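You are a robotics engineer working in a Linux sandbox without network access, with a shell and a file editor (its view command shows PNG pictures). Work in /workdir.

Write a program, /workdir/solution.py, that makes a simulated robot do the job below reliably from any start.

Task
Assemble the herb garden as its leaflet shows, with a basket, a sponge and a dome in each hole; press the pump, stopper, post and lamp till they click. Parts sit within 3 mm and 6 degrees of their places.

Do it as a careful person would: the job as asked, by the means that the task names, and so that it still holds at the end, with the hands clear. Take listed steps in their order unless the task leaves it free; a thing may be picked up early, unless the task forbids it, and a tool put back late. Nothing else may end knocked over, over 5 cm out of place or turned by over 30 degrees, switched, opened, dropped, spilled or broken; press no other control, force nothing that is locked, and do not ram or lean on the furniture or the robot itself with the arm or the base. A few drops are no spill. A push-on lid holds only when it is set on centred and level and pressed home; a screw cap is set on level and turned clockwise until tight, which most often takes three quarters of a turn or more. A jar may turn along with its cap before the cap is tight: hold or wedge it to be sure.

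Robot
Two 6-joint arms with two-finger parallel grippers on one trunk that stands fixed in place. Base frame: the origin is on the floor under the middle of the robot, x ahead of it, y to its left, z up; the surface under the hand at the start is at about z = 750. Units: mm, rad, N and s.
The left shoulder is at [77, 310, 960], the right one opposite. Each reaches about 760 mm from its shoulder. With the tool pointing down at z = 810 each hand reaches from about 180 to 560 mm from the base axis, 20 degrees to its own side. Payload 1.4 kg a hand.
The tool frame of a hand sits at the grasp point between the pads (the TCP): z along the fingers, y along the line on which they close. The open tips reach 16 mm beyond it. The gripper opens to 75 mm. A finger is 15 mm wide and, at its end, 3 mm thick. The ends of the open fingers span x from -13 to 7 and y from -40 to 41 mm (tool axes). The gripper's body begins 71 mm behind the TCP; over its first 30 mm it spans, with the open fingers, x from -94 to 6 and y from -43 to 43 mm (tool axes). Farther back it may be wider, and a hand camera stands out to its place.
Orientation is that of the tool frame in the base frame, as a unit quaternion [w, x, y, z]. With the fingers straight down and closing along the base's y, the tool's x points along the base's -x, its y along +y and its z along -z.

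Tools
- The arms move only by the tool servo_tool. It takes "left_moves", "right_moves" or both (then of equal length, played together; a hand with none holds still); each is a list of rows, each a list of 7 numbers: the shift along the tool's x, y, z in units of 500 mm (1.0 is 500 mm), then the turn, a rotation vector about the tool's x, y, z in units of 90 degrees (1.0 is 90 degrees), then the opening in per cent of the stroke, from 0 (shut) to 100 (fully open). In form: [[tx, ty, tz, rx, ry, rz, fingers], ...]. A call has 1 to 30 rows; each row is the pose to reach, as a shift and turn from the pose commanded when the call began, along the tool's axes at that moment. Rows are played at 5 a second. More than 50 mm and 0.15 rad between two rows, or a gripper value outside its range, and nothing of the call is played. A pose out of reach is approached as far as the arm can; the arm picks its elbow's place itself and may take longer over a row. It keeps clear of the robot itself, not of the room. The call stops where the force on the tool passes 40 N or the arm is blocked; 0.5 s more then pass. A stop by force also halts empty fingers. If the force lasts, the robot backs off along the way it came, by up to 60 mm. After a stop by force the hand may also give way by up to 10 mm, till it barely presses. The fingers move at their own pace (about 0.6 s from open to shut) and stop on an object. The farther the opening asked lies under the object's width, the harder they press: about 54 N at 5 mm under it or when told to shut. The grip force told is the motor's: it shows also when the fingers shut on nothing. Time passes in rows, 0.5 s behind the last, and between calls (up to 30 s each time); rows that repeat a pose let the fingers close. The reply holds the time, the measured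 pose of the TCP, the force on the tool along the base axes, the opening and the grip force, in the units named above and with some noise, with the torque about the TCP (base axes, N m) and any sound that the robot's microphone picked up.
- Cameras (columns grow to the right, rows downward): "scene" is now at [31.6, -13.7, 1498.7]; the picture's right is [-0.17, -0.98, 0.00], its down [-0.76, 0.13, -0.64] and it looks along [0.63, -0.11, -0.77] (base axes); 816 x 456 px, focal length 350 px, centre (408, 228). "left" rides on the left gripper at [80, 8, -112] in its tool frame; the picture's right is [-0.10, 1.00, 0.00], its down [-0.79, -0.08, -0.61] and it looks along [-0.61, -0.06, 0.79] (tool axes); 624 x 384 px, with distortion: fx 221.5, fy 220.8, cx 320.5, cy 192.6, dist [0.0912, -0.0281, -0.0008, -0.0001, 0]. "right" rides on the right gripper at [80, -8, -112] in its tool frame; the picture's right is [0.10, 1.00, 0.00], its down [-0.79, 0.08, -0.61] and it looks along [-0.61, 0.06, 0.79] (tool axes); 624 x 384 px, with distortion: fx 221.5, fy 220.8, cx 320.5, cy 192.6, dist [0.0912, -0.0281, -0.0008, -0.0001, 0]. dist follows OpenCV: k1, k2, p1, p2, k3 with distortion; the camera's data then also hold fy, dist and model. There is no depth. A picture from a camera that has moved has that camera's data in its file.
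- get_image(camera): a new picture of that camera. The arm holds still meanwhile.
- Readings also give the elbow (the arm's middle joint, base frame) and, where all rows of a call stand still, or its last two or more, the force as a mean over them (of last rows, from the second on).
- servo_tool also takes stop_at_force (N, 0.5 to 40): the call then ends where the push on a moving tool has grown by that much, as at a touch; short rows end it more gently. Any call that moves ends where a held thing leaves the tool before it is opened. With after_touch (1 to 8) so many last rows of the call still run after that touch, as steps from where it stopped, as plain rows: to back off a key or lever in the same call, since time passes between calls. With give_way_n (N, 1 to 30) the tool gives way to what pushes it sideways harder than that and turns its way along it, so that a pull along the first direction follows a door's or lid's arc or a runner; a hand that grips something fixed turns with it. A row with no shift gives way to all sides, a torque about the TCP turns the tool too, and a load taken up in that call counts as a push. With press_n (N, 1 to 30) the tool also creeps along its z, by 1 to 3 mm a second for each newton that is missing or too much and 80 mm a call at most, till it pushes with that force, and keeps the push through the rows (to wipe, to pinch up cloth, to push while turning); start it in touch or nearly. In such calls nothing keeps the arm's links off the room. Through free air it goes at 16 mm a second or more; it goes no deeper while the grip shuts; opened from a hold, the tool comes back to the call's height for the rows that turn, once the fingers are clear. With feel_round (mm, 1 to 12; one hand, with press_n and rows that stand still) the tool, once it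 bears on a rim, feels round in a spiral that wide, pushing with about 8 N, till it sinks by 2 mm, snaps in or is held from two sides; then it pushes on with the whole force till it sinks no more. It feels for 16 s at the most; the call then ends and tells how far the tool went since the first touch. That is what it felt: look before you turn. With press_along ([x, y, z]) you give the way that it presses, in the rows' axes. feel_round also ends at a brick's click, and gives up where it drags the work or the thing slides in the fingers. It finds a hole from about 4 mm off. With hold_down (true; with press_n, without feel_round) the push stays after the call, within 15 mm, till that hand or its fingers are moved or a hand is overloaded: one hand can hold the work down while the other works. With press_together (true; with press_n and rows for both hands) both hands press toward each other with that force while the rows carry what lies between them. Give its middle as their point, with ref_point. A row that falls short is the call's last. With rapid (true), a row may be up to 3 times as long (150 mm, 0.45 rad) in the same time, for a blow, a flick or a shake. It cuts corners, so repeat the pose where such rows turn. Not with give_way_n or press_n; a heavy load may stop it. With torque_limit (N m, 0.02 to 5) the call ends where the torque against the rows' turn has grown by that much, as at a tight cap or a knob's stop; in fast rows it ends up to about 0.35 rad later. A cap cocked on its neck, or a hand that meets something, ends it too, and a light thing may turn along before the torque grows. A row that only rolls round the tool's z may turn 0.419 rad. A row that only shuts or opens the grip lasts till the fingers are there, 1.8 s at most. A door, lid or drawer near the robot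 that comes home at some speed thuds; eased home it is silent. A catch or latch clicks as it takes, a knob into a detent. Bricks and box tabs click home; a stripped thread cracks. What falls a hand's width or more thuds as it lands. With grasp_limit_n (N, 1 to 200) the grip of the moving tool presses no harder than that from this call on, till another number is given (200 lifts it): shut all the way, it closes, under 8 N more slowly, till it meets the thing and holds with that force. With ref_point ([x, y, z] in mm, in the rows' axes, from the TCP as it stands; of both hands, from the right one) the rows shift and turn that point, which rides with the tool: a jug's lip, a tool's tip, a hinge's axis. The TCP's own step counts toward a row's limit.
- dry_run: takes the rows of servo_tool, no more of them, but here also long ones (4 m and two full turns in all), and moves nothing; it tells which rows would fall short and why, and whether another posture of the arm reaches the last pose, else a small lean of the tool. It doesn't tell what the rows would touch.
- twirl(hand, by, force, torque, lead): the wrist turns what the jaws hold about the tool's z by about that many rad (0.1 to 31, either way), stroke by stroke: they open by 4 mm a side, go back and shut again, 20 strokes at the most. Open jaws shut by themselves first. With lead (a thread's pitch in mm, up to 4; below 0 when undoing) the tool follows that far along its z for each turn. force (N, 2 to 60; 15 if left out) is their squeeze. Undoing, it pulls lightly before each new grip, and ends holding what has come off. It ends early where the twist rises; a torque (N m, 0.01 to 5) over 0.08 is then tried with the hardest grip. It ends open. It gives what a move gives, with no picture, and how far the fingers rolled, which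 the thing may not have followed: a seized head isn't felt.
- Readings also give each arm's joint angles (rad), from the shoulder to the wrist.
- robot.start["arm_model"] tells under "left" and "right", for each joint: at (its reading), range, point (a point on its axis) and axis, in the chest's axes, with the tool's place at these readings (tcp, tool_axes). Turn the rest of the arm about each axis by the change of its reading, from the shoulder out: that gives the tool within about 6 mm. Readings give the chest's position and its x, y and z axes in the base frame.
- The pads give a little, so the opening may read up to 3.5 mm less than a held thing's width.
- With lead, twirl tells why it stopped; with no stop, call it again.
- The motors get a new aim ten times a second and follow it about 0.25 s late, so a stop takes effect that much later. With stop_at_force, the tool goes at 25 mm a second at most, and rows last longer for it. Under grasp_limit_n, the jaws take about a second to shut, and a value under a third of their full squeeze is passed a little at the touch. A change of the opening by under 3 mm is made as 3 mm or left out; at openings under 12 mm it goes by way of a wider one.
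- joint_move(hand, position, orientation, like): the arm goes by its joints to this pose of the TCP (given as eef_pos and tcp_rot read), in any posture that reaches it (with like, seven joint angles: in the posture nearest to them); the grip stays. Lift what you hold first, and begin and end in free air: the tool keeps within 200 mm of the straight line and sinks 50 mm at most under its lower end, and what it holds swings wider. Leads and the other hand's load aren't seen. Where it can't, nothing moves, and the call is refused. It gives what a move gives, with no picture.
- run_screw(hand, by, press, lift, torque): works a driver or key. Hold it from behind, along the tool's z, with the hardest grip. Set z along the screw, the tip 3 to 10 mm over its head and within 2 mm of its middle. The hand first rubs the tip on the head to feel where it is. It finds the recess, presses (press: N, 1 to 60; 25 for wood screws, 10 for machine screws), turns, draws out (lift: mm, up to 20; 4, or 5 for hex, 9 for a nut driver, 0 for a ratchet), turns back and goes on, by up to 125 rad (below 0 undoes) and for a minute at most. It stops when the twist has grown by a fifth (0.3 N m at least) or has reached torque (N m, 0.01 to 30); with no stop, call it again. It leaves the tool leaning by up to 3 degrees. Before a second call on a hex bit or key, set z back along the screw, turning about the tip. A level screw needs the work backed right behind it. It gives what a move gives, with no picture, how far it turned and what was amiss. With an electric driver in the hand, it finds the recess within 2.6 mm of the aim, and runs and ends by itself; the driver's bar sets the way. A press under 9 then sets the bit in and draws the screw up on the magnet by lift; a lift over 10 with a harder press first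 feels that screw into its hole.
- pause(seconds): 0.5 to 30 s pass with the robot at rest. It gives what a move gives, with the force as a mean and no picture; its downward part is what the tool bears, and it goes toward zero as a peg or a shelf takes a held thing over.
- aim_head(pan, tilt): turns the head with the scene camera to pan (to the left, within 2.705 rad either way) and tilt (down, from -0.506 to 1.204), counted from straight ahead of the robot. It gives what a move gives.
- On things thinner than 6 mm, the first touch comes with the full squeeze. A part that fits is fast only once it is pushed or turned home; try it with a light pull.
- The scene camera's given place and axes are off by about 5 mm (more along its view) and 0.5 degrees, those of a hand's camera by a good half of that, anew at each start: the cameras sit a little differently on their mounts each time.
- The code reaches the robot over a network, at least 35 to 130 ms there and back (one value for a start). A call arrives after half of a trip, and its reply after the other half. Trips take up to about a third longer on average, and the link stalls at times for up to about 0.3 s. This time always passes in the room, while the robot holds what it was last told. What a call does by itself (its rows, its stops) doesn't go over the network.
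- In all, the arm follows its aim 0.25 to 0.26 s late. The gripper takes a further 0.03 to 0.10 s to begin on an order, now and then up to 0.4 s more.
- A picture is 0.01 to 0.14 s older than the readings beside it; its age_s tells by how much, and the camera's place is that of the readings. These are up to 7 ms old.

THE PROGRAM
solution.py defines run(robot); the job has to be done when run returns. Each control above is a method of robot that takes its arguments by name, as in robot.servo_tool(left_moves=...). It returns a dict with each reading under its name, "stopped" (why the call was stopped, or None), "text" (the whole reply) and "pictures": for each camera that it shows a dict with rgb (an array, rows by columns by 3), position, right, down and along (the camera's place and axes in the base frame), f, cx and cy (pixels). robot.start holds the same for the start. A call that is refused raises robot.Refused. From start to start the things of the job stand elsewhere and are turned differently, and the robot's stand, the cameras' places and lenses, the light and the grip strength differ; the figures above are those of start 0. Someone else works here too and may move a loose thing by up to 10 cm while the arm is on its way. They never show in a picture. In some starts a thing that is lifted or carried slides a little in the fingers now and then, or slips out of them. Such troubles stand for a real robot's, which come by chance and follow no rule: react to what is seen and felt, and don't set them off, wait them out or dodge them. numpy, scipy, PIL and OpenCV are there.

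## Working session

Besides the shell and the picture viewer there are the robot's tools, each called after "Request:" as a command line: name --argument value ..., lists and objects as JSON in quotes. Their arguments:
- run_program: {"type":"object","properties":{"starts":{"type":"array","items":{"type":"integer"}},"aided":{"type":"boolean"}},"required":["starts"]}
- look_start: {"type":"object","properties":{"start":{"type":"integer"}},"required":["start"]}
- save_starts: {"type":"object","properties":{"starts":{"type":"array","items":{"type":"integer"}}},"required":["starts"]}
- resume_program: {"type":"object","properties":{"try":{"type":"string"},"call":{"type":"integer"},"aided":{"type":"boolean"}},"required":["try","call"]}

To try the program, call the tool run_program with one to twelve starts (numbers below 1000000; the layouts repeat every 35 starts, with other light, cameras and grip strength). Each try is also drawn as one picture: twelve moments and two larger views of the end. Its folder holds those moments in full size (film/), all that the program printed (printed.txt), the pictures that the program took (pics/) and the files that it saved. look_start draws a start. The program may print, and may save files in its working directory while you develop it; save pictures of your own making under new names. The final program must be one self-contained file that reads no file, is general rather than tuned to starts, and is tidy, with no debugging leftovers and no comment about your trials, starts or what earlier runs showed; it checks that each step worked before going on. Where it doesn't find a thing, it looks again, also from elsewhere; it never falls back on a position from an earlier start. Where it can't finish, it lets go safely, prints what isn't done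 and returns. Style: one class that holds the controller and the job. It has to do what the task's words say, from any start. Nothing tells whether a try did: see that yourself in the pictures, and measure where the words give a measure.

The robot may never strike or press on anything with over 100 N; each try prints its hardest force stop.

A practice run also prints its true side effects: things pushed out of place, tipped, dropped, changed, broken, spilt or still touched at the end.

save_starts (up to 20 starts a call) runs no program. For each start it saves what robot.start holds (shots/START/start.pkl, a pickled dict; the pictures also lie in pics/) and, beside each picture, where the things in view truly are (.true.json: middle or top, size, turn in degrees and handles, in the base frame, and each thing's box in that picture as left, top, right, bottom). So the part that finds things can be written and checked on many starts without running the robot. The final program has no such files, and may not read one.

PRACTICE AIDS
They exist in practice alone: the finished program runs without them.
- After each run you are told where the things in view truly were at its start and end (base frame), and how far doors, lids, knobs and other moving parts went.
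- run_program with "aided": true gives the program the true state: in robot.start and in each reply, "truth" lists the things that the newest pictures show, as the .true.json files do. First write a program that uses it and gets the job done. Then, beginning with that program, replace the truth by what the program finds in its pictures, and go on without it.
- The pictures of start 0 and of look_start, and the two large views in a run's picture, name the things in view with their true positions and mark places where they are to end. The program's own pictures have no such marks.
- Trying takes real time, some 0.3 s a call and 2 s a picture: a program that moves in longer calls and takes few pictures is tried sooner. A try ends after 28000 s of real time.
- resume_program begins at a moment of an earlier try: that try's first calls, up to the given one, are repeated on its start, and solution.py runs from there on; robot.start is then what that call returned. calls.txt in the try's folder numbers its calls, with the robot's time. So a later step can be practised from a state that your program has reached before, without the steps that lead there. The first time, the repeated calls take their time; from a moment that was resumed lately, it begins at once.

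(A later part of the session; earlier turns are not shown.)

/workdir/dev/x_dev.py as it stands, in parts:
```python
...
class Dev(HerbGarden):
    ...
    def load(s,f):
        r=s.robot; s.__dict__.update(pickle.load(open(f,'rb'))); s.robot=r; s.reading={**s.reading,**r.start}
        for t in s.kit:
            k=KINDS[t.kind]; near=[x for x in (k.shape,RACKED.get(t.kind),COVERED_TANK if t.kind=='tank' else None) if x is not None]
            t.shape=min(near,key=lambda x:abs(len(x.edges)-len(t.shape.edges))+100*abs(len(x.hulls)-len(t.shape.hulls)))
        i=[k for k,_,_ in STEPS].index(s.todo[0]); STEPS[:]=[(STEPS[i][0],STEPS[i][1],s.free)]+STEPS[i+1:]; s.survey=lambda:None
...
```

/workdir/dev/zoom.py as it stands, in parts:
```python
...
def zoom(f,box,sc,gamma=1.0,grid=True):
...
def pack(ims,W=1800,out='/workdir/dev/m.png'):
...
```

```bash
cd /workdir; cat dev/x_dev.py dev/x_1.py dev/s.py dev/build.py; ls runs/016_start102 | head -30
```

```text
import pickle,time,os,traceback,re,copy
np.set_printoptions(suppress=True,linewidth=170,precision=1)
class Rec:
    def __init__(s,r): s.r=r; s.start=r.start; s.log=[]; s.looks=[]; s.Refused=r.Refused; s.truth=r.start.get('truth')
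    def __getattr__(s,n):
        def f(**k):
            o=getattr(s.r,n)(**k); c=dict(o)
            if o.get('truth'): s.truth=o['truth']
            c['pictures']={a:{**p,'rgb':cv2.imencode('.png',p['rgb'])[1]} for a,p in (o.get('pictures') or {}).items()}
            s.log.append((n,k,c)); return o
        return f
def overlay(g,v,sc=2):
    im=cv2.resize(np.clip(v.rgb,0,255).astype(np.uint8)[:,:,::-1],None,fx=sc,fy=sc,interpolation=cv2.INTER_CUBIC); im=(255*(im/255.)**.8).astype(np.uint8); cov=g.covers(v)
    for t in g.things:
        l=g.trace(v,t,g.in_view(v,t),cov)
        for u in l.pixels: cv2.circle(im,tuple(np.round(((u+.5)*sc-.5)*8).astype(int)),6,(0,0,255),-1,cv2.LINE_AA,3)
        if len(l.pixels): cv2.putText(im,'%s%.2f'%(t.kind[:2],t.match or 0),tuple((l.pixels.mean(0)*sc).astype(int)),0,.4,(0,255,255),1)
    return im
CENTRE=dict(tank=(0,15,48.5),pump=(0,0,21),deck=(0,0,13.5),stopper=(0,0,10),basket=(0,0,24),sponge=(0,0,27.5),dome=(0,0,18),post=(0,0,91),lamp=(0,-46.3,14))
LOG=open('dev.txt','w')
def say(*a): print(*a,file=LOG,flush=True)
def tw(x): return '[%5.1f %5.1f %5.1f | %4.1f %4.1f %4.1f]'%(*x[:3],*np.degrees(x[3:]))
class Dev(HerbGarden):
    def n(s): return len(s.robot.log)+getattr(s,'base',0)
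    def note(s,what,arm=None,goal=None,point=PINCH):
        if arm is None: return say('%3d %s'%(s.n(),what))
        r=s.reading; snd=[r.get('heard','')]
        say('%3d %-10s'%(s.n(),what),arm.name[0],tw(s.miss(arm,goal,point)),'F',np.array(r[arm.name+'_force']),'op %.1f'%s.opening(arm),r['stopped'] or '',*snd,s.err(arm.held))
    def true(s,t):
        c=apply(s.where(t),CENTRE[t.kind]); m=[np.array(x['centre']) for x in s.robot.truth or [] if t.kind==x['name'].split()[-1] or t.kind=='lamp' and 'lamp' in x['name'] and 'post' not in x['name']]
        return min([c-x for x in m],key=np.linalg.norm) if m else None
    def err(s,t):
        if t is None or not s.robot.truth or t is s.tank: return ''
        a,b=s.true(t),s.true(s.tank)
        return '' if a is None or b is None else 'ERR %s'%(a-b)
    def astray(s,v,t):
        r=super().astray(v,t); say('    true seat-part',s.err(t)); return r
    def send(s,arm,joints,grip=None,**o):
        try: super().send(arm,joints,grip,**o)
        finally:
            if s.reading.get('heard'): say('%3d HEARD'%s.n(),repr(s.reading['heard']))
            if s.reading['stopped']: say('%3d STOP'%s.n(),s.reading['stopped'])
            if 'reach' in s.reading['text']: say('%3d REACH'%s.n(),s.reading['text'][-250:].replace('\n',' '))
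    def refit(s,v,t,sp,fr):
        b=t.T; l=s.likeness(v,t); ok=super().refit(v,t,sp,fr)
        if ok: say('%3d REFIT'%s.n(),t.kind,'%.2f -> %.2f'%(l,s.likeness(v,t)),tw(to_twist(inv(b@fr)@t.T@fr)))
        return ok
    def find(s,v,t,c):
        ok=super().find(v,t,c); say('%3d  find'%s.n(),t.kind,('%.2f %s %.0f/%.0f'%(t.match,t.T[:3,3],heading(t.T),lean(t.T))) if ok else 'none'); return ok
    def discover(s,v,kinds,areas=None):
        t=time.time(); super().discover(v,kinds,areas); cv2.imwrite('v%03d.jpg'%(s.n()+1000),overlay(s,v),[1,85]); say('    discover %.1fs'%(time.time()-t))
    def match(s,v,things):
        held=v.eye.held or s.last_arm.held; b=held and s.where(held); h0=v.T; bt=held and held.T; ok=super().match(v,things)
        cv2.imwrite('v%03d.jpg'%s.n(),overlay(s,v),[1,85])
        s.robot.looks.append(Record(n=len(s.robot.log),eye=v.eye.name,T=v.T,ok=ok,mount=getattr(v.eye,'mount',None),opening=getattr(v,'opening',0),q=getattr(v,'q',None),gains=np.mean(v.eye.gains,0),
            things=[Record(i=i,kind=t.kind,ep=getattr(t,'ep',0),T=s.in_view(v,t),match=t.match,held=t.holder is v.eye,seated=t.holder is s.tank and t.holder is not None,plain=t.shape is KINDS[t.kind].shape) for i,t in enumerate(s.kit) if among(t,s.things)]))
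        d=np.r_[v.T[:3,3]-h0[:3,3],to_twist(v.T@inv(h0))[3:]]
        say('%3d  look'%s.n(),v.eye.name[0],'' if ok else 'FAILED',tw(d),('held %s %.2f w%s'%(tw(to_twist(inv(PINCH)@held.T@inv(bt)@PINCH)),held.match or 0,(s.where(held)-b)[:3,3])) if held else '',
            ' '.join('%s%02d'%(t.kind[:2],100*t.match) for t in s.things if t.match is not None and (t.match<.45 or t.kind=='tank' or t.holder is not None)))
        return ok
    def forget(s,t,d): t.ep=getattr(t,'ep',0)+1; super().forget(t,d)
    def plan(s,thing,target):
        t=time.time(); p=super().plan(thing,target)
        if p: 
            A=s.where(thing)@p.grasp; B=target@p.turn@p.grasp
            say('%3d PLAN'%s.n(),thing.kind,p.arm.name,'at',s.where(thing)[:3,3],'to',target[:3,3],'yaw %.0f -> %.0f tilt %.0f %.0f'%(wrap(heading(A)+180),wrap(heading(B)+180),180-lean(A),180-lean(B)),'%.1fs'%(time.time()-t))
        else: say('NO PLAN',thing.kind)
        return p
    def fit(s,kind,base,seats):
        s.todo=(kind,len(seats)); s.free=seats; s.save(kind); super().fit(kind,base,seats)
    def plan_press(s,t):
        a,T=super().plan_press(t); A=s.where(t)@T; say('%3d PRESS'%s.n(),t.kind,a.name,'yaw %.0f tilt %.0f'%(wrap(heading(A)+180),180-lean(A))); return a,T
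    def save(s,name):
        r=s.robot; s.robot=None; d=dict(s.__dict__); d.pop('survey',0); s.robot=r; d['base']=s.n(); pickle.dump(d,open('state_%d_%s.pkl'%(s.n(),name),'wb'))
    def load(s,f):
        r=s.robot; s.__dict__.update(pickle.load(open(f,'rb'))); s.robot=r; s.reading={**s.reading,**r.start}
        for t in s.kit:
            k=KINDS[t.kind]; near=[x for x in (k.shape,RACKED.get(t.kind),COVERED_TANK if t.kind=='tank' else None) if x is not None]
            t.shape=min(near,key=lambda x:abs(len(x.edges)-len(t.shape.edges))+100*abs(len(x.hulls)-len(t.shape.hulls)))
        i=[k for k,_,_ in STEPS].index(s.todo[0]); STEPS[:]=[(STEPS[i][0],STEPS[i][1],s.free)]+STEPS[i+1:]; s.survey=lambda:None
    def __getstate__(s): return s.__dict__
def run(robot):
    r=Rec(robot); g=Dev(r)
    try: job(g)
    except Exception: traceback.print_exc(file=LOG); traceback.print_exc()
    LOG.flush(); pickle.dump((robot.start,r.log),open('log.pkl','wb')); pickle.dump(r.looks,open('looks.pkl','wb'))
def job(g):
    g.assemble()
    g.overview()
import sys,glob,re
pat=sys.argv[2] if len(sys.argv)>2 else r'REFIT|ASTRAY|SETBACK|STOP|NO PLAN|Traceback|Error|REACH|thud|pop'
w=int(sys.argv[3]) if len(sys.argv)>3 else 110
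for d in sorted(glob.glob('/workdir/runs/'+sys.argv[1]+'*')):
    L=[l.rstrip() for l in open(d+'/dev.txt')]; print('==',d.split('/')[-1],'snaps',sum('HEARD' in l and 'snap' in l for l in L),'hovers',sum(' hover ' in l for l in L))
    out=[re.sub(r' +',' ',l)[:w] for l in L if re.search(pat,l)]
    prev=None
    for l in out[:int(sys.argv[4]) if len(sys.argv)>4 else 30]:
        if l!=prev: print(l)
        prev=l
import glob,sys
s=''.join(open(f).read() for f in sorted(glob.glob('/workdir/src/[a-y]_*.py')))
if len(sys.argv)>1: s+='\n'+''.join(open('/workdir/dev/'+f).read() for f in sys.argv[1:])
else: s+=open('/workdir/src/z_run.py').read()
compile(s,'solution.py','exec'); open('/workdir/solution.py','w').write(s); print(s.count('\n'),'lines')
calls.txt
dev.txt
film
film.png
log.pkl
looks.pkl
pics
printed.txt
solution.py
state_102_basket.pkl
state_11_pump.pkl
state_121_basket.pkl
state_144_basket.pkl
state_161_basket.pkl
state_178_sponge.pkl
state_197_sponge.pkl
state_213_sponge.pkl
state_232_sponge.pkl
state_249_dome.pkl
state_268_dome.pkl
state_290_dome.pkl
state_310_dome.pkl
state_339_post.pkl
state_384_lamp.pkl
state_440_lamp.pkl
state_445_lamp.pkl
state_467_lamp.pkl
state_491_lamp.pkl
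state_515_lamp.pkl
state_55_deck.pkl
```

```bash
cd /workdir; for s in 101 102 103 104; do echo == $s; awk '/PLAN lamp/{f=1} f' runs/016_start$s/dev.txt | grep -v ' look ' | sed 's/  */ /g' | cut -c1-130 | head -32; done
```

```text
== 101
385 PLAN lamp right at [ 555.1 -394.1 774. ] to [414.2 -77. 985. ] yaw 0 -> 1 tilt 30 30 0.0s
387 confirm lamp 0.71
389 confirm lamp 0.71
391 down r [ -1.4 -0.3 -1.7 | -0.0 0.1 -0.1] F [-0.9 0.6 2.1] op 51.5 
394 REFIT lamp 0.29 -> 0.53 [ -0.9 0.1 -0.9 | 0.1 0.1 0.1]
404 hover r [ -0.1 -0.5 -1.2 | -0.3 -0.4 0.1] F [-0.6 -1.3 -2.2] op 31.7 
405 in 12 r [ -0.2 -0.3 15.7 | 0.2 -0.4 -0.1] F [4.2 3.4 2.8] op 31.7 
406 in 5 r [ 0.9 0.7 13.3 | 0.3 -0.9 0.0] F [-0.5 0.7 4.2] op 31.7 
410 seated lamp 0.43 -> 0.43 [ 0. -0. 0.] [0. 0. 0.]
 true seat-part 
410 PRESS lamp right yaw 30 tilt 30
416 press 4 r [ -1.1 -1.4 12.2 | -0.2 0.3 -0.0] F [-1.9 -0.7 0.4] op 0.0 
417 press 10 r [ -2.1 -1.1 10.5 | -0.4 0.7 -0.0] F [-2.1 -1.3 6.9] op 0.0 
418 press 15 r [ -3.5 -2.6 8.4 | -0.5 1.0 -0.0] F [-3.8 -1.5 11.9] op 0.0 
419 press 19 r [ -5.3 -2.4 6.0 | -0.7 1.2 0.0] F [ 1.1 0.1 19.3] op 0.0 
420 press 23 r [ -5.1 -2.7 3.2 | -0.7 1.4 0.0] F [ 1.3 0.8 23.3] op 0.0 
421 press 27 r [ -5.1 -2.7 -0.4 | -0.9 1.6 0.1] F [ 1.2 1.2 27. ] op 0.0 
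422 press 31 r [ -3.7 -2.7 -1.9 | -0.8 1.1 -0.1] F [ 1. 0.3 29.5] op 0.0 
423 press 35 r [ -3.9 -2.4 -3.0 | -0.8 1.2 0.0] F [-0.7 0.1 32.5] op 0.0 
425 PRESS lamp right yaw 30 tilt 30
430 press 4 r [ -1.8 -0.4 11.8 | -0.1 0.1 -0.0] F [-0.8 -0.4 1. ] op 0.0 
431 press 10 r [ -2.1 -0.8 10.3 | -0.2 0.4 -0.0] F [ 1. 0.9 10. ] op 0.0 
432 press 15 r [ -3.3 -1.8 8.5 | -0.3 0.9 -0.0] F [ 2.1 0.8 15.4] op 0.0 
433 press 19 r [ -4.9 -1.2 6.5 | -0.5 0.9 0.1] F [-0.6 -0.7 17.6] op 0.0 
434 press 23 r [ -5.3 -1.9 2.4 | -0.6 1.4 0.2] F [-0.3 -0.4 20.4] op 0.0 
435 press 27 r [ -5.2 -2.4 -0.6 | -0.7 1.4 0.0] F [-1.1 -0.4 24.7] op 0.0 
436 press 31 r [ -4.8 -2.5 -3.0 | -0.7 1.3 0.0] F [ 1.4 1.5 30. ] op 0.0 
437 HEARD 'snap'
437 press 35 r [ -4.4 -1.4 -13.4 | -1.4 2.2 0.2] F [ 0.8 0.4 29.6] op 0.0 snap 
== 102
384 PLAN lamp right at [ 500.7 -496.3 774. ] to [ 358.6 -177.8 985. ] yaw -1 -> -1 tilt 24 24 0.0s
386 confirm lamp 0.71
389 confirm lamp 0.71
391 down r [ -0.8 -0.1 -1.1 | 0.1 0.3 -0.1] F [-1.3 0.8 1.1] op 52.2 
405 hover r [ 0.1 0.6 0.5 | -0.2 -0.1 -0.2] F [ 1.5 1.1 -0.3] op 31.6 
406 in 12 r [ -0.3 -0.7 15.4 | 0.0 -0.6 0.1] F [2.1 1.3 2.3] op 31.6 
407 in 5 r [ 3.0 0.1 12.5 | 0.3 -1.1 -0.1] F [1.2 1.2 8. ] op 31.6 
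411 seated lamp 0.44 -> 0.44 [-0. -0. 0.] [0. 0. 0.]
 true seat-part 
411 PRESS lamp right yaw 29 tilt 25
417 press 4 r [ -0.9 0.2 15.8 | 0.1 -0.5 0.2] F [-2. -0.1 3.5] op 0.0 
418 press 10 r [ -1.4 0.6 14.9 | 0.2 -0.3 0.1] F [-1. -2.2 9.8] op 0.0 
419 press 15 r [ -3.0 0.1 13.7 | 0.0 0.2 0.2] F [-0.9 -0.9 14.4] op 0.0 
420 press 19 r [ -3.2 -0.6 12.0 | -0.1 0.8 0.0] F [-1.6 0.3 17.1] op 0.0 
421 press 23 r [ -4.6 0.3 7.8 | -0.4 1.5 0.2] F [-0.8 -0.8 18.2] op 0.0 
422 press 27 r [ -3.9 0.0 6.7 | -0.0 0.9 0.1] F [-1.9 -0.7 24.2] op 0.0 
423 press 31 r [ -3.3 0.5 5.9 | 0.1 0.9 0.1] F [-1.6 -0.8 29. ] op 0.0 
424 press 35 r [ -3.3 1.1 5.4 | 0.1 0.8 0.1] F [-0.1 -0.2 32.9] op 0.0 
426 PRESS lamp right yaw 29 tilt 25
431 press 4 r [ -0.1 0.7 15.6 | 0.5 -0.5 -0.0] F [2.5 0.7 7.3] op 0.0 
432 press 10 r [ -0.6 0.6 14.3 | 0.5 -0.2 -0.1] F [-2.8 0.8 8.4] op 0.0 
433 press 15 r [ -1.9 0.6 13.3 | 0.4 0.2 0.0] F [ 0.2 -0.4 15.4] op 0.0 
434 press 19 r [ -2.7 0.7 12.5 | 0.4 0.6 0.1] F [-0.3 1.2 17.6] op 0.0 
435 press 23 r [ -3.8 0.2 7.5 | 0.1 1.4 -0.0] F [-0.1 0. 21. ] op 0.0 
436 press 27 r [ -4.0 0.5 6.4 | 0.3 1.1 0.0] F [ 2.7 0.6 25.6] op 0.0 
437 press 31 r [ -2.5 1.1 5.6 | 0.3 0.8 -0.0] F [ 2.5 1. 31.7] op 0.0 
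438 press 35 r [ -1.2 0.9 5.0 | 0.4 0.7 0.0] F [ 2.4 0.7 34. ] op 0.0 
440 ASTRAY
440 PLAN lamp right at [ 357.4 -177.9 997.5] to [ 357.8 -177.9 985. ] yaw -1 -> -1 tilt 30 30 0.0s
442 confirm lamp 0.21
442 find lamp none
 discover 4.1s
== 103
360 PLAN lamp right at [ 556.1 -545.1 774. ] to [ 416.3 -221.6 985. ] yaw -0 -> -2 tilt 30 30 0.0s
362 confirm lamp 0.69
364 confirm lamp 0.69
366 down r [ -3.1 0.1 -4.2 | -0.0 0.7 -0.2] F [-1.5 0.7 3. ] op 51.5 
378 hover r [ 0.2 -0.2 -0.4 | -0.2 -0.1 0.2] F [3. 1.7 0.6] op 31.6 
379 in 12 r [ -0.2 -0.1 17.3 | 0.0 -0.7 -0.3] F [3.3 0.9 3.8] op 31.6 
380 in 5 r [ 1.8 -0.9 12.3 | -0.2 -0.8 -0.1] F [-0.8 1.5 5.6] op 31.6 
384 seated lamp 0.14 -> 0.14 [ 0. 0. -0.] [0. 0. 0.]
 true seat-part 
387 seated lamp 0.21 -> 0.21 [ 0. 0. -0.] [0. 0. 0.]
 true seat-part 
387 PRESS lamp right yaw -1 tilt 30
392 press 4 r [ -8.1 -1.8 4.0 | -0.4 2.3 -0.0] F [-2.8 -1.1 -2.5] op 0.0 
393 press 10 r [-26.7 -5.6 -25.3 | -1.7 8.8 0.2] F [-4.2 -0.6 -1.8] op 0.0 
395 PRESS lamp right yaw -1 tilt 30
400 press 4 r [ -8.6 -1.9 3.9 | -0.6 2.7 0.2] F [-2.4 -1.3 -2.1] op 0.0 
401 press 10 r [-27.3 -6.1 -23.1 | -1.8 8.2 0.1] F [-2.5 0. -1.2] op 0.0 
403 ASTRAY
403 PLAN lamp right at [ 415.7 -221.3 997.3] to [ 415.7 -221.3 985. ] yaw -1 -> -1 tilt 30 30 0.0s
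405 confirm lamp 0.12
405 find lamp 0.68 [ 475.3 -313.2 750. ] -95/0
 discover 2.8s
405 SETBACK the lamp is not where it was
NO PLAN lamp
408 SETBACK no lamp can be taken to its seat
NO PLAN lamp
411 SETBACK no lamp can be taken to its seat
NO PLAN lamp
414 SETBACK no lamp can be taken to its seat
417 REACH d (1 is at the shoulder); short by 7.0 mm and 0.0 rad) right joints allow a turn about the tool's z of: [1.92, -2.443] c
NO PLAN lamp
417 SETBACK no lamp can be taken to its seat
== 104
376 PLAN lamp right at [ 506.3 -393.2 774. ] to [361.1 -68.3 985. ] yaw 0 -> -0 tilt 36 36 0.0s
378 confirm lamp 0.72
379 down r [ -1.2 0.3 0.5 | 0.3 0.2 -0.3] F [0.3 0.6 2.3] op 52.0 
392 hover r [ -0.7 0.8 -0.5 | -0.1 -0.2 -0.0] F [0.5 2.8 1.7] op 31.7 
396 hover r [ -0.1 -0.5 -1.2 | -0.2 0.2 -0.0] F [ 0.8 1.5 -0.3] op 31.7 
397 in 12 r [ 0.1 0.6 15.5 | 0.5 -0.4 -0.1] F [0.5 0.7 1.2] op 31.7 
398 in 5 r [ 3.1 0.3 12.9 | 0.4 -1.1 -0.1] F [0.3 2.3 6.1] op 31.7 
402 seated lamp 0.26 -> 0.26 [-0. -0. 0.] [0. 0. 0.]
 true seat-part 
405 seated lamp 0.12 -> 0.12 [-0. -0. 0.] [0. 0. 0.]
 true seat-part 
405 PRESS lamp right yaw 30 tilt 30
411 press 4 r [ -6.0 -4.2 6.3 | -1.2 1.7 0.1] F [-3.2 -2.2 -0.4] op 0.0 
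412 press 10 r [-15.1 -10.9 -13.9 | -3.8 5.0 0.2] F [3. 3.7 8.3] op 0.0 
414 PRESS lamp right yaw 30 tilt 30
419 press 4 r [ -5.0 -4.9 5.4 | -1.5 1.9 -0.1] F [-2.9 -2.1 -1.6] op 0.0 
420 press 10 r [-19.4 -15.0 -19.9 | -4.8 6.1 0.1] F [-0.8 -0.2 1.7] op 0.0 
422 ASTRAY
422 PLAN lamp right at [361.6 -66.8 998. ] to [361.6 -67.3 985. ] yaw -0 -> -0 tilt 36 36 0.0s
424 confirm lamp 0.31
424 find lamp none
 discover 2.3s
424 SETBACK the lamp is not where it was
429 find lamp 0.55 [ 470.3 -100.5 750. ] -90/0
 discover 12.5s
NO PLAN lamp
429 SETBACK no lamp can be taken to its seat
432 REACH end (1 is at the shoulder); short by 4.0 mm and 0.0 rad) right joints allow a turn about the tool's z of: [2.269, -1.92]
NO PLAN lamp
432 SETBACK no lamp can be taken to its seat
435 REACH end (1 is at the shoulder); short by 8.0 mm and 0.0 rad) right joints allow a turn about the tool's z of: [2.269, -1.92]
NO PLAN lamp
```

View /workdir/runs/016_start101/film.png

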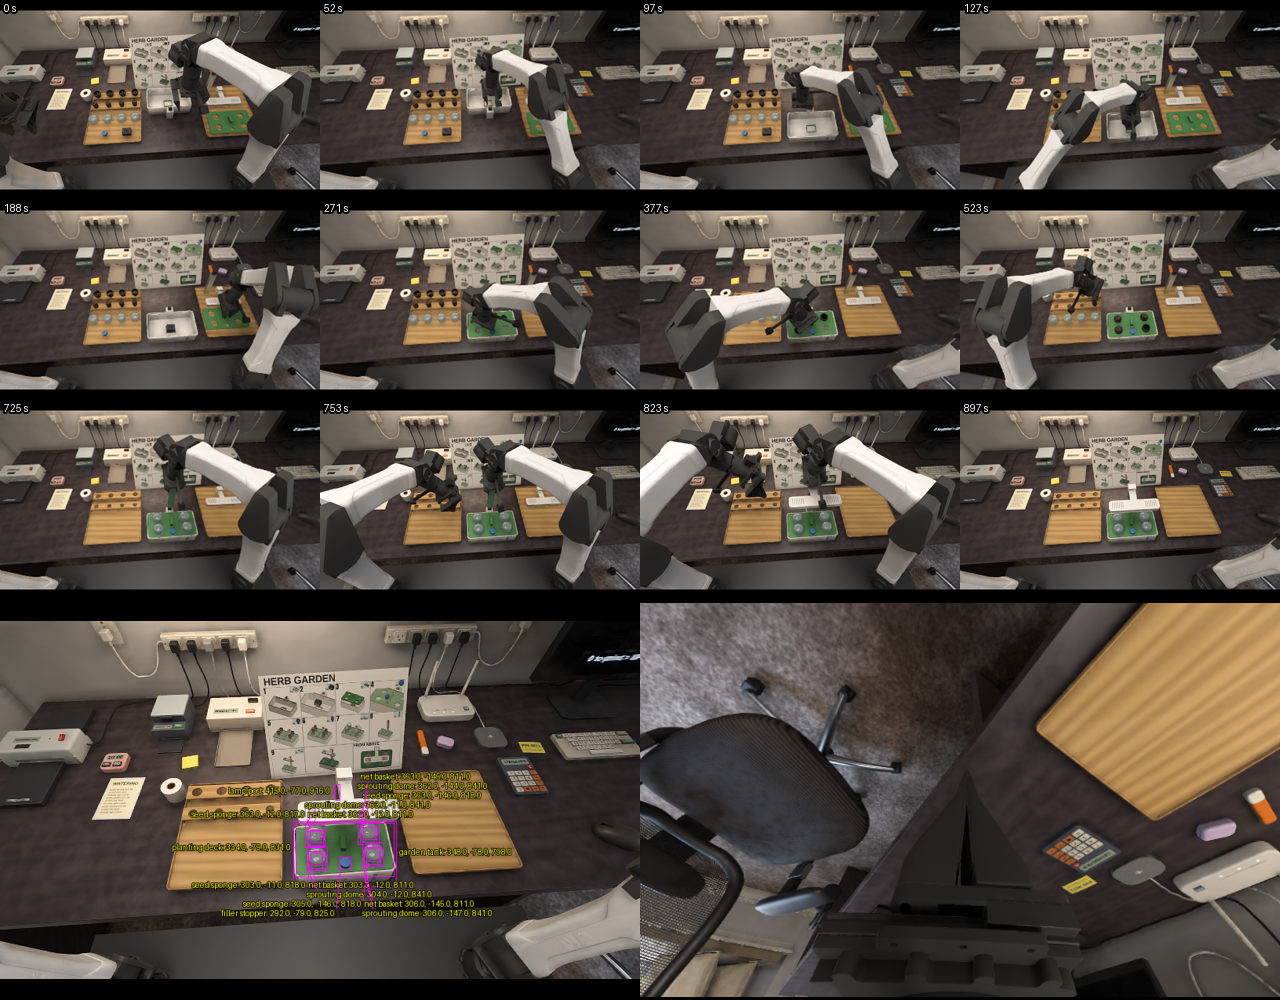

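```bash
cd /workdir/dev; cat v.py; ls ../runs/016_start103/ | grep '^v3[6-9]'; ls ../runs/016_start104/ | grep -E '^v(39|40)'; python3 v.py 016_start103 374 375 376 377 384 387 x0.6
```

```text
import sys,cv2,zoom,glob
run=glob.glob('/workdir/runs/'+sys.argv[1]+'*')[0]; ims=[]; sc=.75
for a in sys.argv[2:]:
    if a[0]=='x': sc=float(a[1:]); continue
    n,_,box=a.partition(':'); im=cv2.imread('%s/v%03d.jpg'%(run,int(n)))
    if box: x0,y0,x1,y1=map(int,box.split(',')); im=im[y0:y1,x0:x1]
    im=cv2.resize(im,None,fx=sc,fy=sc,interpolation=cv2.INTER_AREA if sc<1 else cv2.INTER_CUBIC); cv2.putText(im,n,(5,20),0,.7,(0,255,0),2); ims.append(im)
zoom.pack(ims,1900)
v362.jpg
v364.jpg
v369.jpg
v372.jpg
v373.jpg
v374.jpg
v376.jpg
v377.jpg
v378.jpg
v384.jpg
v387.jpg
v389.jpg
v397.jpg
v390.jpg
v391.jpg
v392.jpg
v394.jpg
v395.jpg
v396.jpg
v402.jpg
v405.jpg
v408.jpg[ WARN:0@0.022] global loadsave.cpp:275 findDecoder imread_('/workdir/runs/016_start103/v375.jpg'): can't open/read file: check file path/integrity
Traceback (most recent call last):
  File "/workdir/dev/v.py", line 7, in <module>
    im=cv2.resize(im,None,fx=sc,fy=sc,interpolation=cv2.INTER_AREA if sc<1 else cv2.INTER_CUBIC); cv2.putText(im,n,(5,20),0,.7,(0,255,0),2); ims.append(im)
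cv2.error: OpenCV(4.12.0) /io/opencv/modules/imgproc/src/resize.cpp:4208: error: (-215:Assertion failed) !ssize.empty() in function 'resize'
```

```bash
cd /workdir/dev; python3 v.py 016_start103 376 377 384 387 x0.7
```

```text
(no output)
```

View /workdir/dev/m.png

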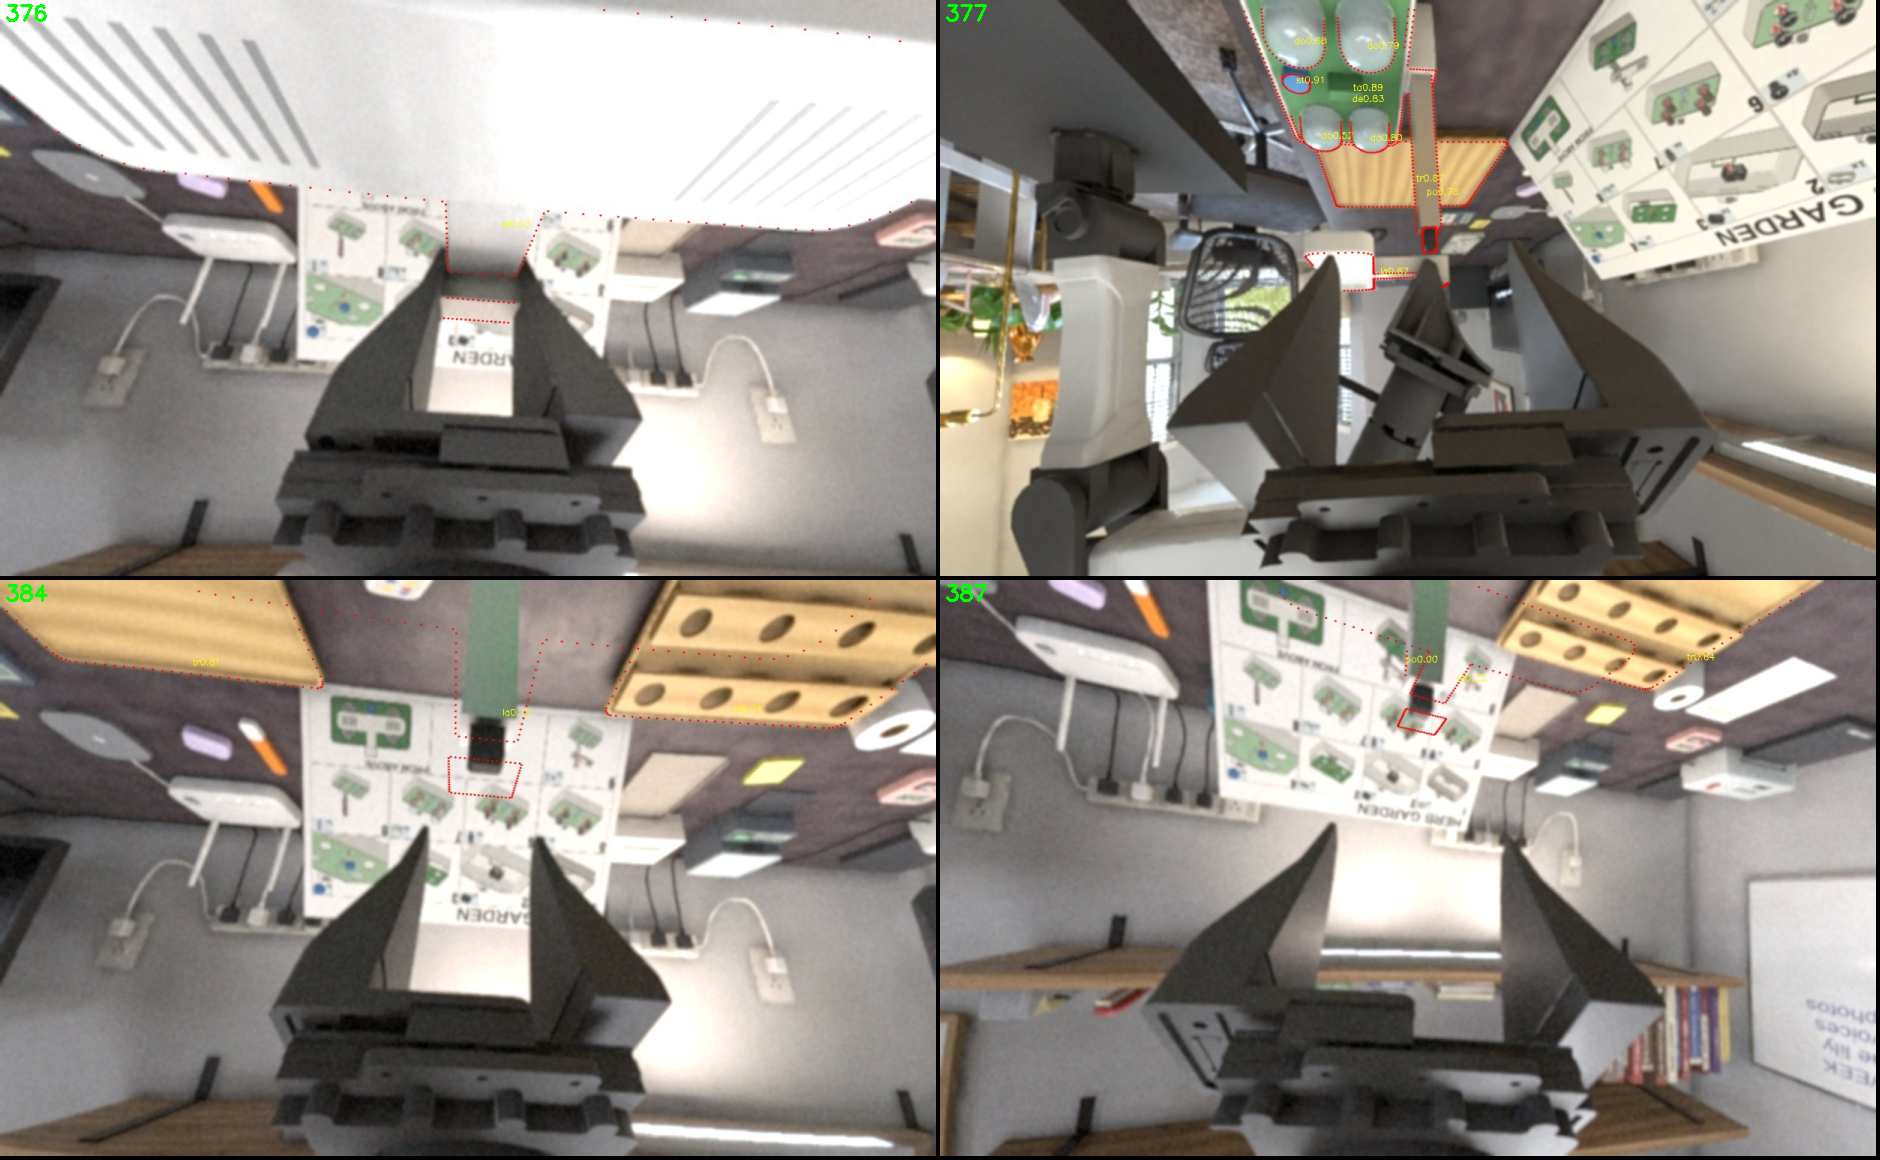

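```bash
cd /workdir/dev; cat > q3.py <<'E'
import pickle,sys,numpy as np
for s in (101,102,103,104):
    st,log=pickle.load(open(f'/workdir/runs/016_start{s}/log.pkl','rb'))
    print('==',s); prev=None
    for i,(n,k,c) in enumerate(log):
        if i>335 and n=='get_image':
            t=[(x['name'],x['centre'],x.get('yaw'),x.get('tilt'),x.get('size')) for x in c.get('truth') or [] if 'lamp' in x['name'] or 'tank' in x['name']]
            t=[x for x in t]
            lam=[x for x in t if 'post' not in x[0] and 'tank' not in x[0]]
            if lam and lam!=prev and lam[0][1][2]>800: print(i+1,k['camera'],[x[:4] if x not in lam else x for x in t if 'tank' not in x[0]])
            prev=lam or prev
E
python3 q3.py | cut -c1-220; grep -A12 'PRESS post' ../runs/016_start10[12]/dev.txt | grep -v look | sed 's/  */ /g' | cut -c24-130 | head -24
```

```text
== 101
== 102
== 103
== 104
v.txt:375 PRESS post right yaw 30 tilt 30
v.txt-380 press 4 r [ -1.6 -0.1 2.0 | -0.0 0.2 0.0] F [ 0.7 -0.2 3.9] op 0.0 
v.txt-381 press 10 r [ -3.1 -1.8 0.2 | -0.5 0.7 -0.0] F [-0.6 -0.6 8.9] op 0.0 
v.txt-382 press 15 r [ -7.0 -4.7 -2.0 | -0.9 1.4 -0.1] F [ 0.8 0.7 16.8] op 0.0 
v.txt-383 HEARD 'snap'
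v.txt-383 press 19 r [ -5.9 -3.6 -3.6 | -0.9 1.4 -0.1] F [-1. -0.7 17.6] op 0.0 snap 
v.txt-385 PLAN lamp right at [ 555.1 -394.1 774. ] to [414.2 -77. 985. ] yaw 0 -> 1 tilt 30 30 0.0s
v.txt-387 confirm lamp 0.71
v.txt-389 confirm lamp 0.71
v.txt-391 down r [ -1.4 -0.3 -1.7 | -0.0 0.1 -0.1] F [-0.9 0.6 2.1] op 51.5 

v.txt:373 PRESS post right yaw 29 tilt 25
v.txt-379 press 4 r [ -1.0 1.0 3.5 | 0.3 -0.4 0.1] F [-1.4 -0.3 3. ] op 0.0 
v.txt-380 press 10 r [ -2.2 1.3 2.4 | 0.3 -0.0 0.2] F [ 0.5 0.3 11.1] op 0.0 
v.txt-381 press 15 r [ -4.0 0.6 1.3 | 0.2 0.6 0.1] F [-0.1 -0.3 14.1] op 0.0 
v.txt-382 HEARD 'snap'
v.txt-382 press 19 r [ -4.1 0.6 -0.5 | 0.0 0.8 0.1] F [-0.6 0.3 17.2] op 0.0 snap 
v.txt-384 PLAN lamp right at [ 500.7 -496.3 774. ] to [ 358.6 -177.8 985. ] yaw -1 -> -1 tilt 24 24 0.0s
v.txt-386 confirm lamp 0.71
v.txt-389 confirm lamp 0.71
v.txt-391 down r [ -0.8 -0.1 -1.1 | 0.1 0.3 -0.1] F [-1.3 0.8 1.1] op 52.2 
```

```bash
cd /workdir/dev; cat > q3.py <<'E'
import pickle,sys,numpy as np
st,log=pickle.load(open(f'/workdir/runs/016_start101/log.pkl','rb'))
print([ (x['name']) for x in st['truth']])
for i in (385,386,403,409,410,413,414,427,428,len(log)-1):
    n,k,c=log[i]; print(i+1,n,k.get('camera'),[(x['name'],x['centre'],x.get('tilt')) for x in c.get('truth') or [] if 'lamp' in x['name'] or 'light' in x['name'] or 'hood' in x['name']],len(c.get('truth') or []))
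E
python3 q3.py | cut -c1-420; python3 v.py 016_start101 410 414 427 x0.5 ; ls ../runs/016_start101/v4*; ls ../runs/016_start102/v4*
```

```text
['garden tank', 'planting deck', 'net basket', 'seed sponge', 'sprouting dome', 'net basket', 'seed sponge', 'sprouting dome', 'net basket', 'seed sponge', 'sprouting dome', 'net basket', 'seed sponge', 'sprouting dome', 'water pump', 'filler stopper']
386 servo_tool None [('lamp post', [415.0, -77.0, 916.0], 0)] 16
387 get_image right [('lamp post', [415.0, -77.0, 916.0], 0)] 16
404 get_image scene [('lamp post', [415.0, -77.0, 916.0], 0)] 16
410 get_image right [('lamp post', [415.0, -77.0, 916.0], 0)] 16
411 servo_tool None [('lamp post', [415.0, -77.0, 916.0], 0)] 16
414 servo_tool None [('lamp post', [415.0, -77.0, 916.0], 0)] 16
415 servo_tool None [('lamp post', [415.0, -77.0, 916.0], 0)] 16
428 servo_tool None [('lamp post', [415.0, -77.0, 916.0], 0)] 16
429 servo_tool None [('lamp post', [415.0, -77.0, 916.0], 0)] 16
441 get_image scene [('lamp post', [415.0, -77.0, 916.0], 0)] 16
../runs/016_start101/v400.jpg
../runs/016_start101/v402.jpg
../runs/016_start101/v403.jpg
../runs/016_start101/v404.jpg
../runs/016_start101/v410.jpg
../runs/016_start101/v413.jpg
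../runs/016_start101/v427.jpg
../runs/016_start101/v441.jpg
../runs/016_start102/v400.jpg
../runs/016_start102/v403.jpg
../runs/016_start102/v404.jpg
../runs/016_start102/v405.jpg
../runs/016_start102/v411.jpg
../runs/016_start102/v414.jpg
../runs/016_start102/v428.jpg
../runs/016_start102/v442.jpg
../runs/016_start102/v447.jpg
../runs/016_start102/v449.jpg
../runs/016_start102/v452.jpg
../runs/016_start102/v455.jpg
../runs/016_start102/v458.jpg
../runs/016_start102/v461.jpg
../runs/016_start102/v464.jpg
../runs/016_start102/v469.jpg
../runs/016_start102/v471.jpg
../runs/016_start102/v474.jpg
../runs/016_start102/v477.jpg
../runs/016_start102/v479.jpg
../runs/016_start102/v482.jpg
../runs/016_start102/v484.jpg
../runs/016_start102/v488.jpg
../runs/016_start102/v493.jpg
../runs/016_start102/v495.jpg
../runs/016_start102/v497.jpg[ WARN:0@0.018] global loadsave.cpp:275 findDecoder imread_('/workdir/runs/016_start101/v414.jpg'): can't open/read file: check file path/integrity
Traceback (most recent call last):
  File "/workdir/dev/v.py", line 7, in <module>
    im=cv2.resize(im,None,fx=sc,fy=sc,interpolation=cv2.INTER_AREA if sc<1 else cv2.INTER_CUBIC); cv2.putText(im,n,(5,20),0,.7,(0,255,0),2); ims.append(im)
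cv2.error: OpenCV(4.12.0) /io/opencv/modules/imgproc/src/resize.cpp:4208: error: (-215:Assertion failed) !ssize.empty() in function 'resize'
```

```bash
cd /workdir/dev; cat > q4.py <<'E'
import cv2,zoom
r='/workdir/runs/016_start'
ims=[]
for f,box,sc in (('101/v410.jpg',(300,0,950,450),1),('101/v427.jpg',(300,0,950,450),1),('102/v428.jpg',(300,0,950,450),1),('102/v442.jpg',(300,0,950,450),1),('101/v441.jpg',(700,330,1100,700),1.7)):
    im=cv2.imread(r+f); x0,y0,x1,y1=box; im=cv2.resize(im[y0:y1,x0:x1],None,fx=sc,fy=sc); cv2.putText(im,f,(5,20),0,.7,(0,255,0),2); ims.append(im)
zoom.pack(ims,2000)
E
python3 q4.py
```

```text
(no output)
```

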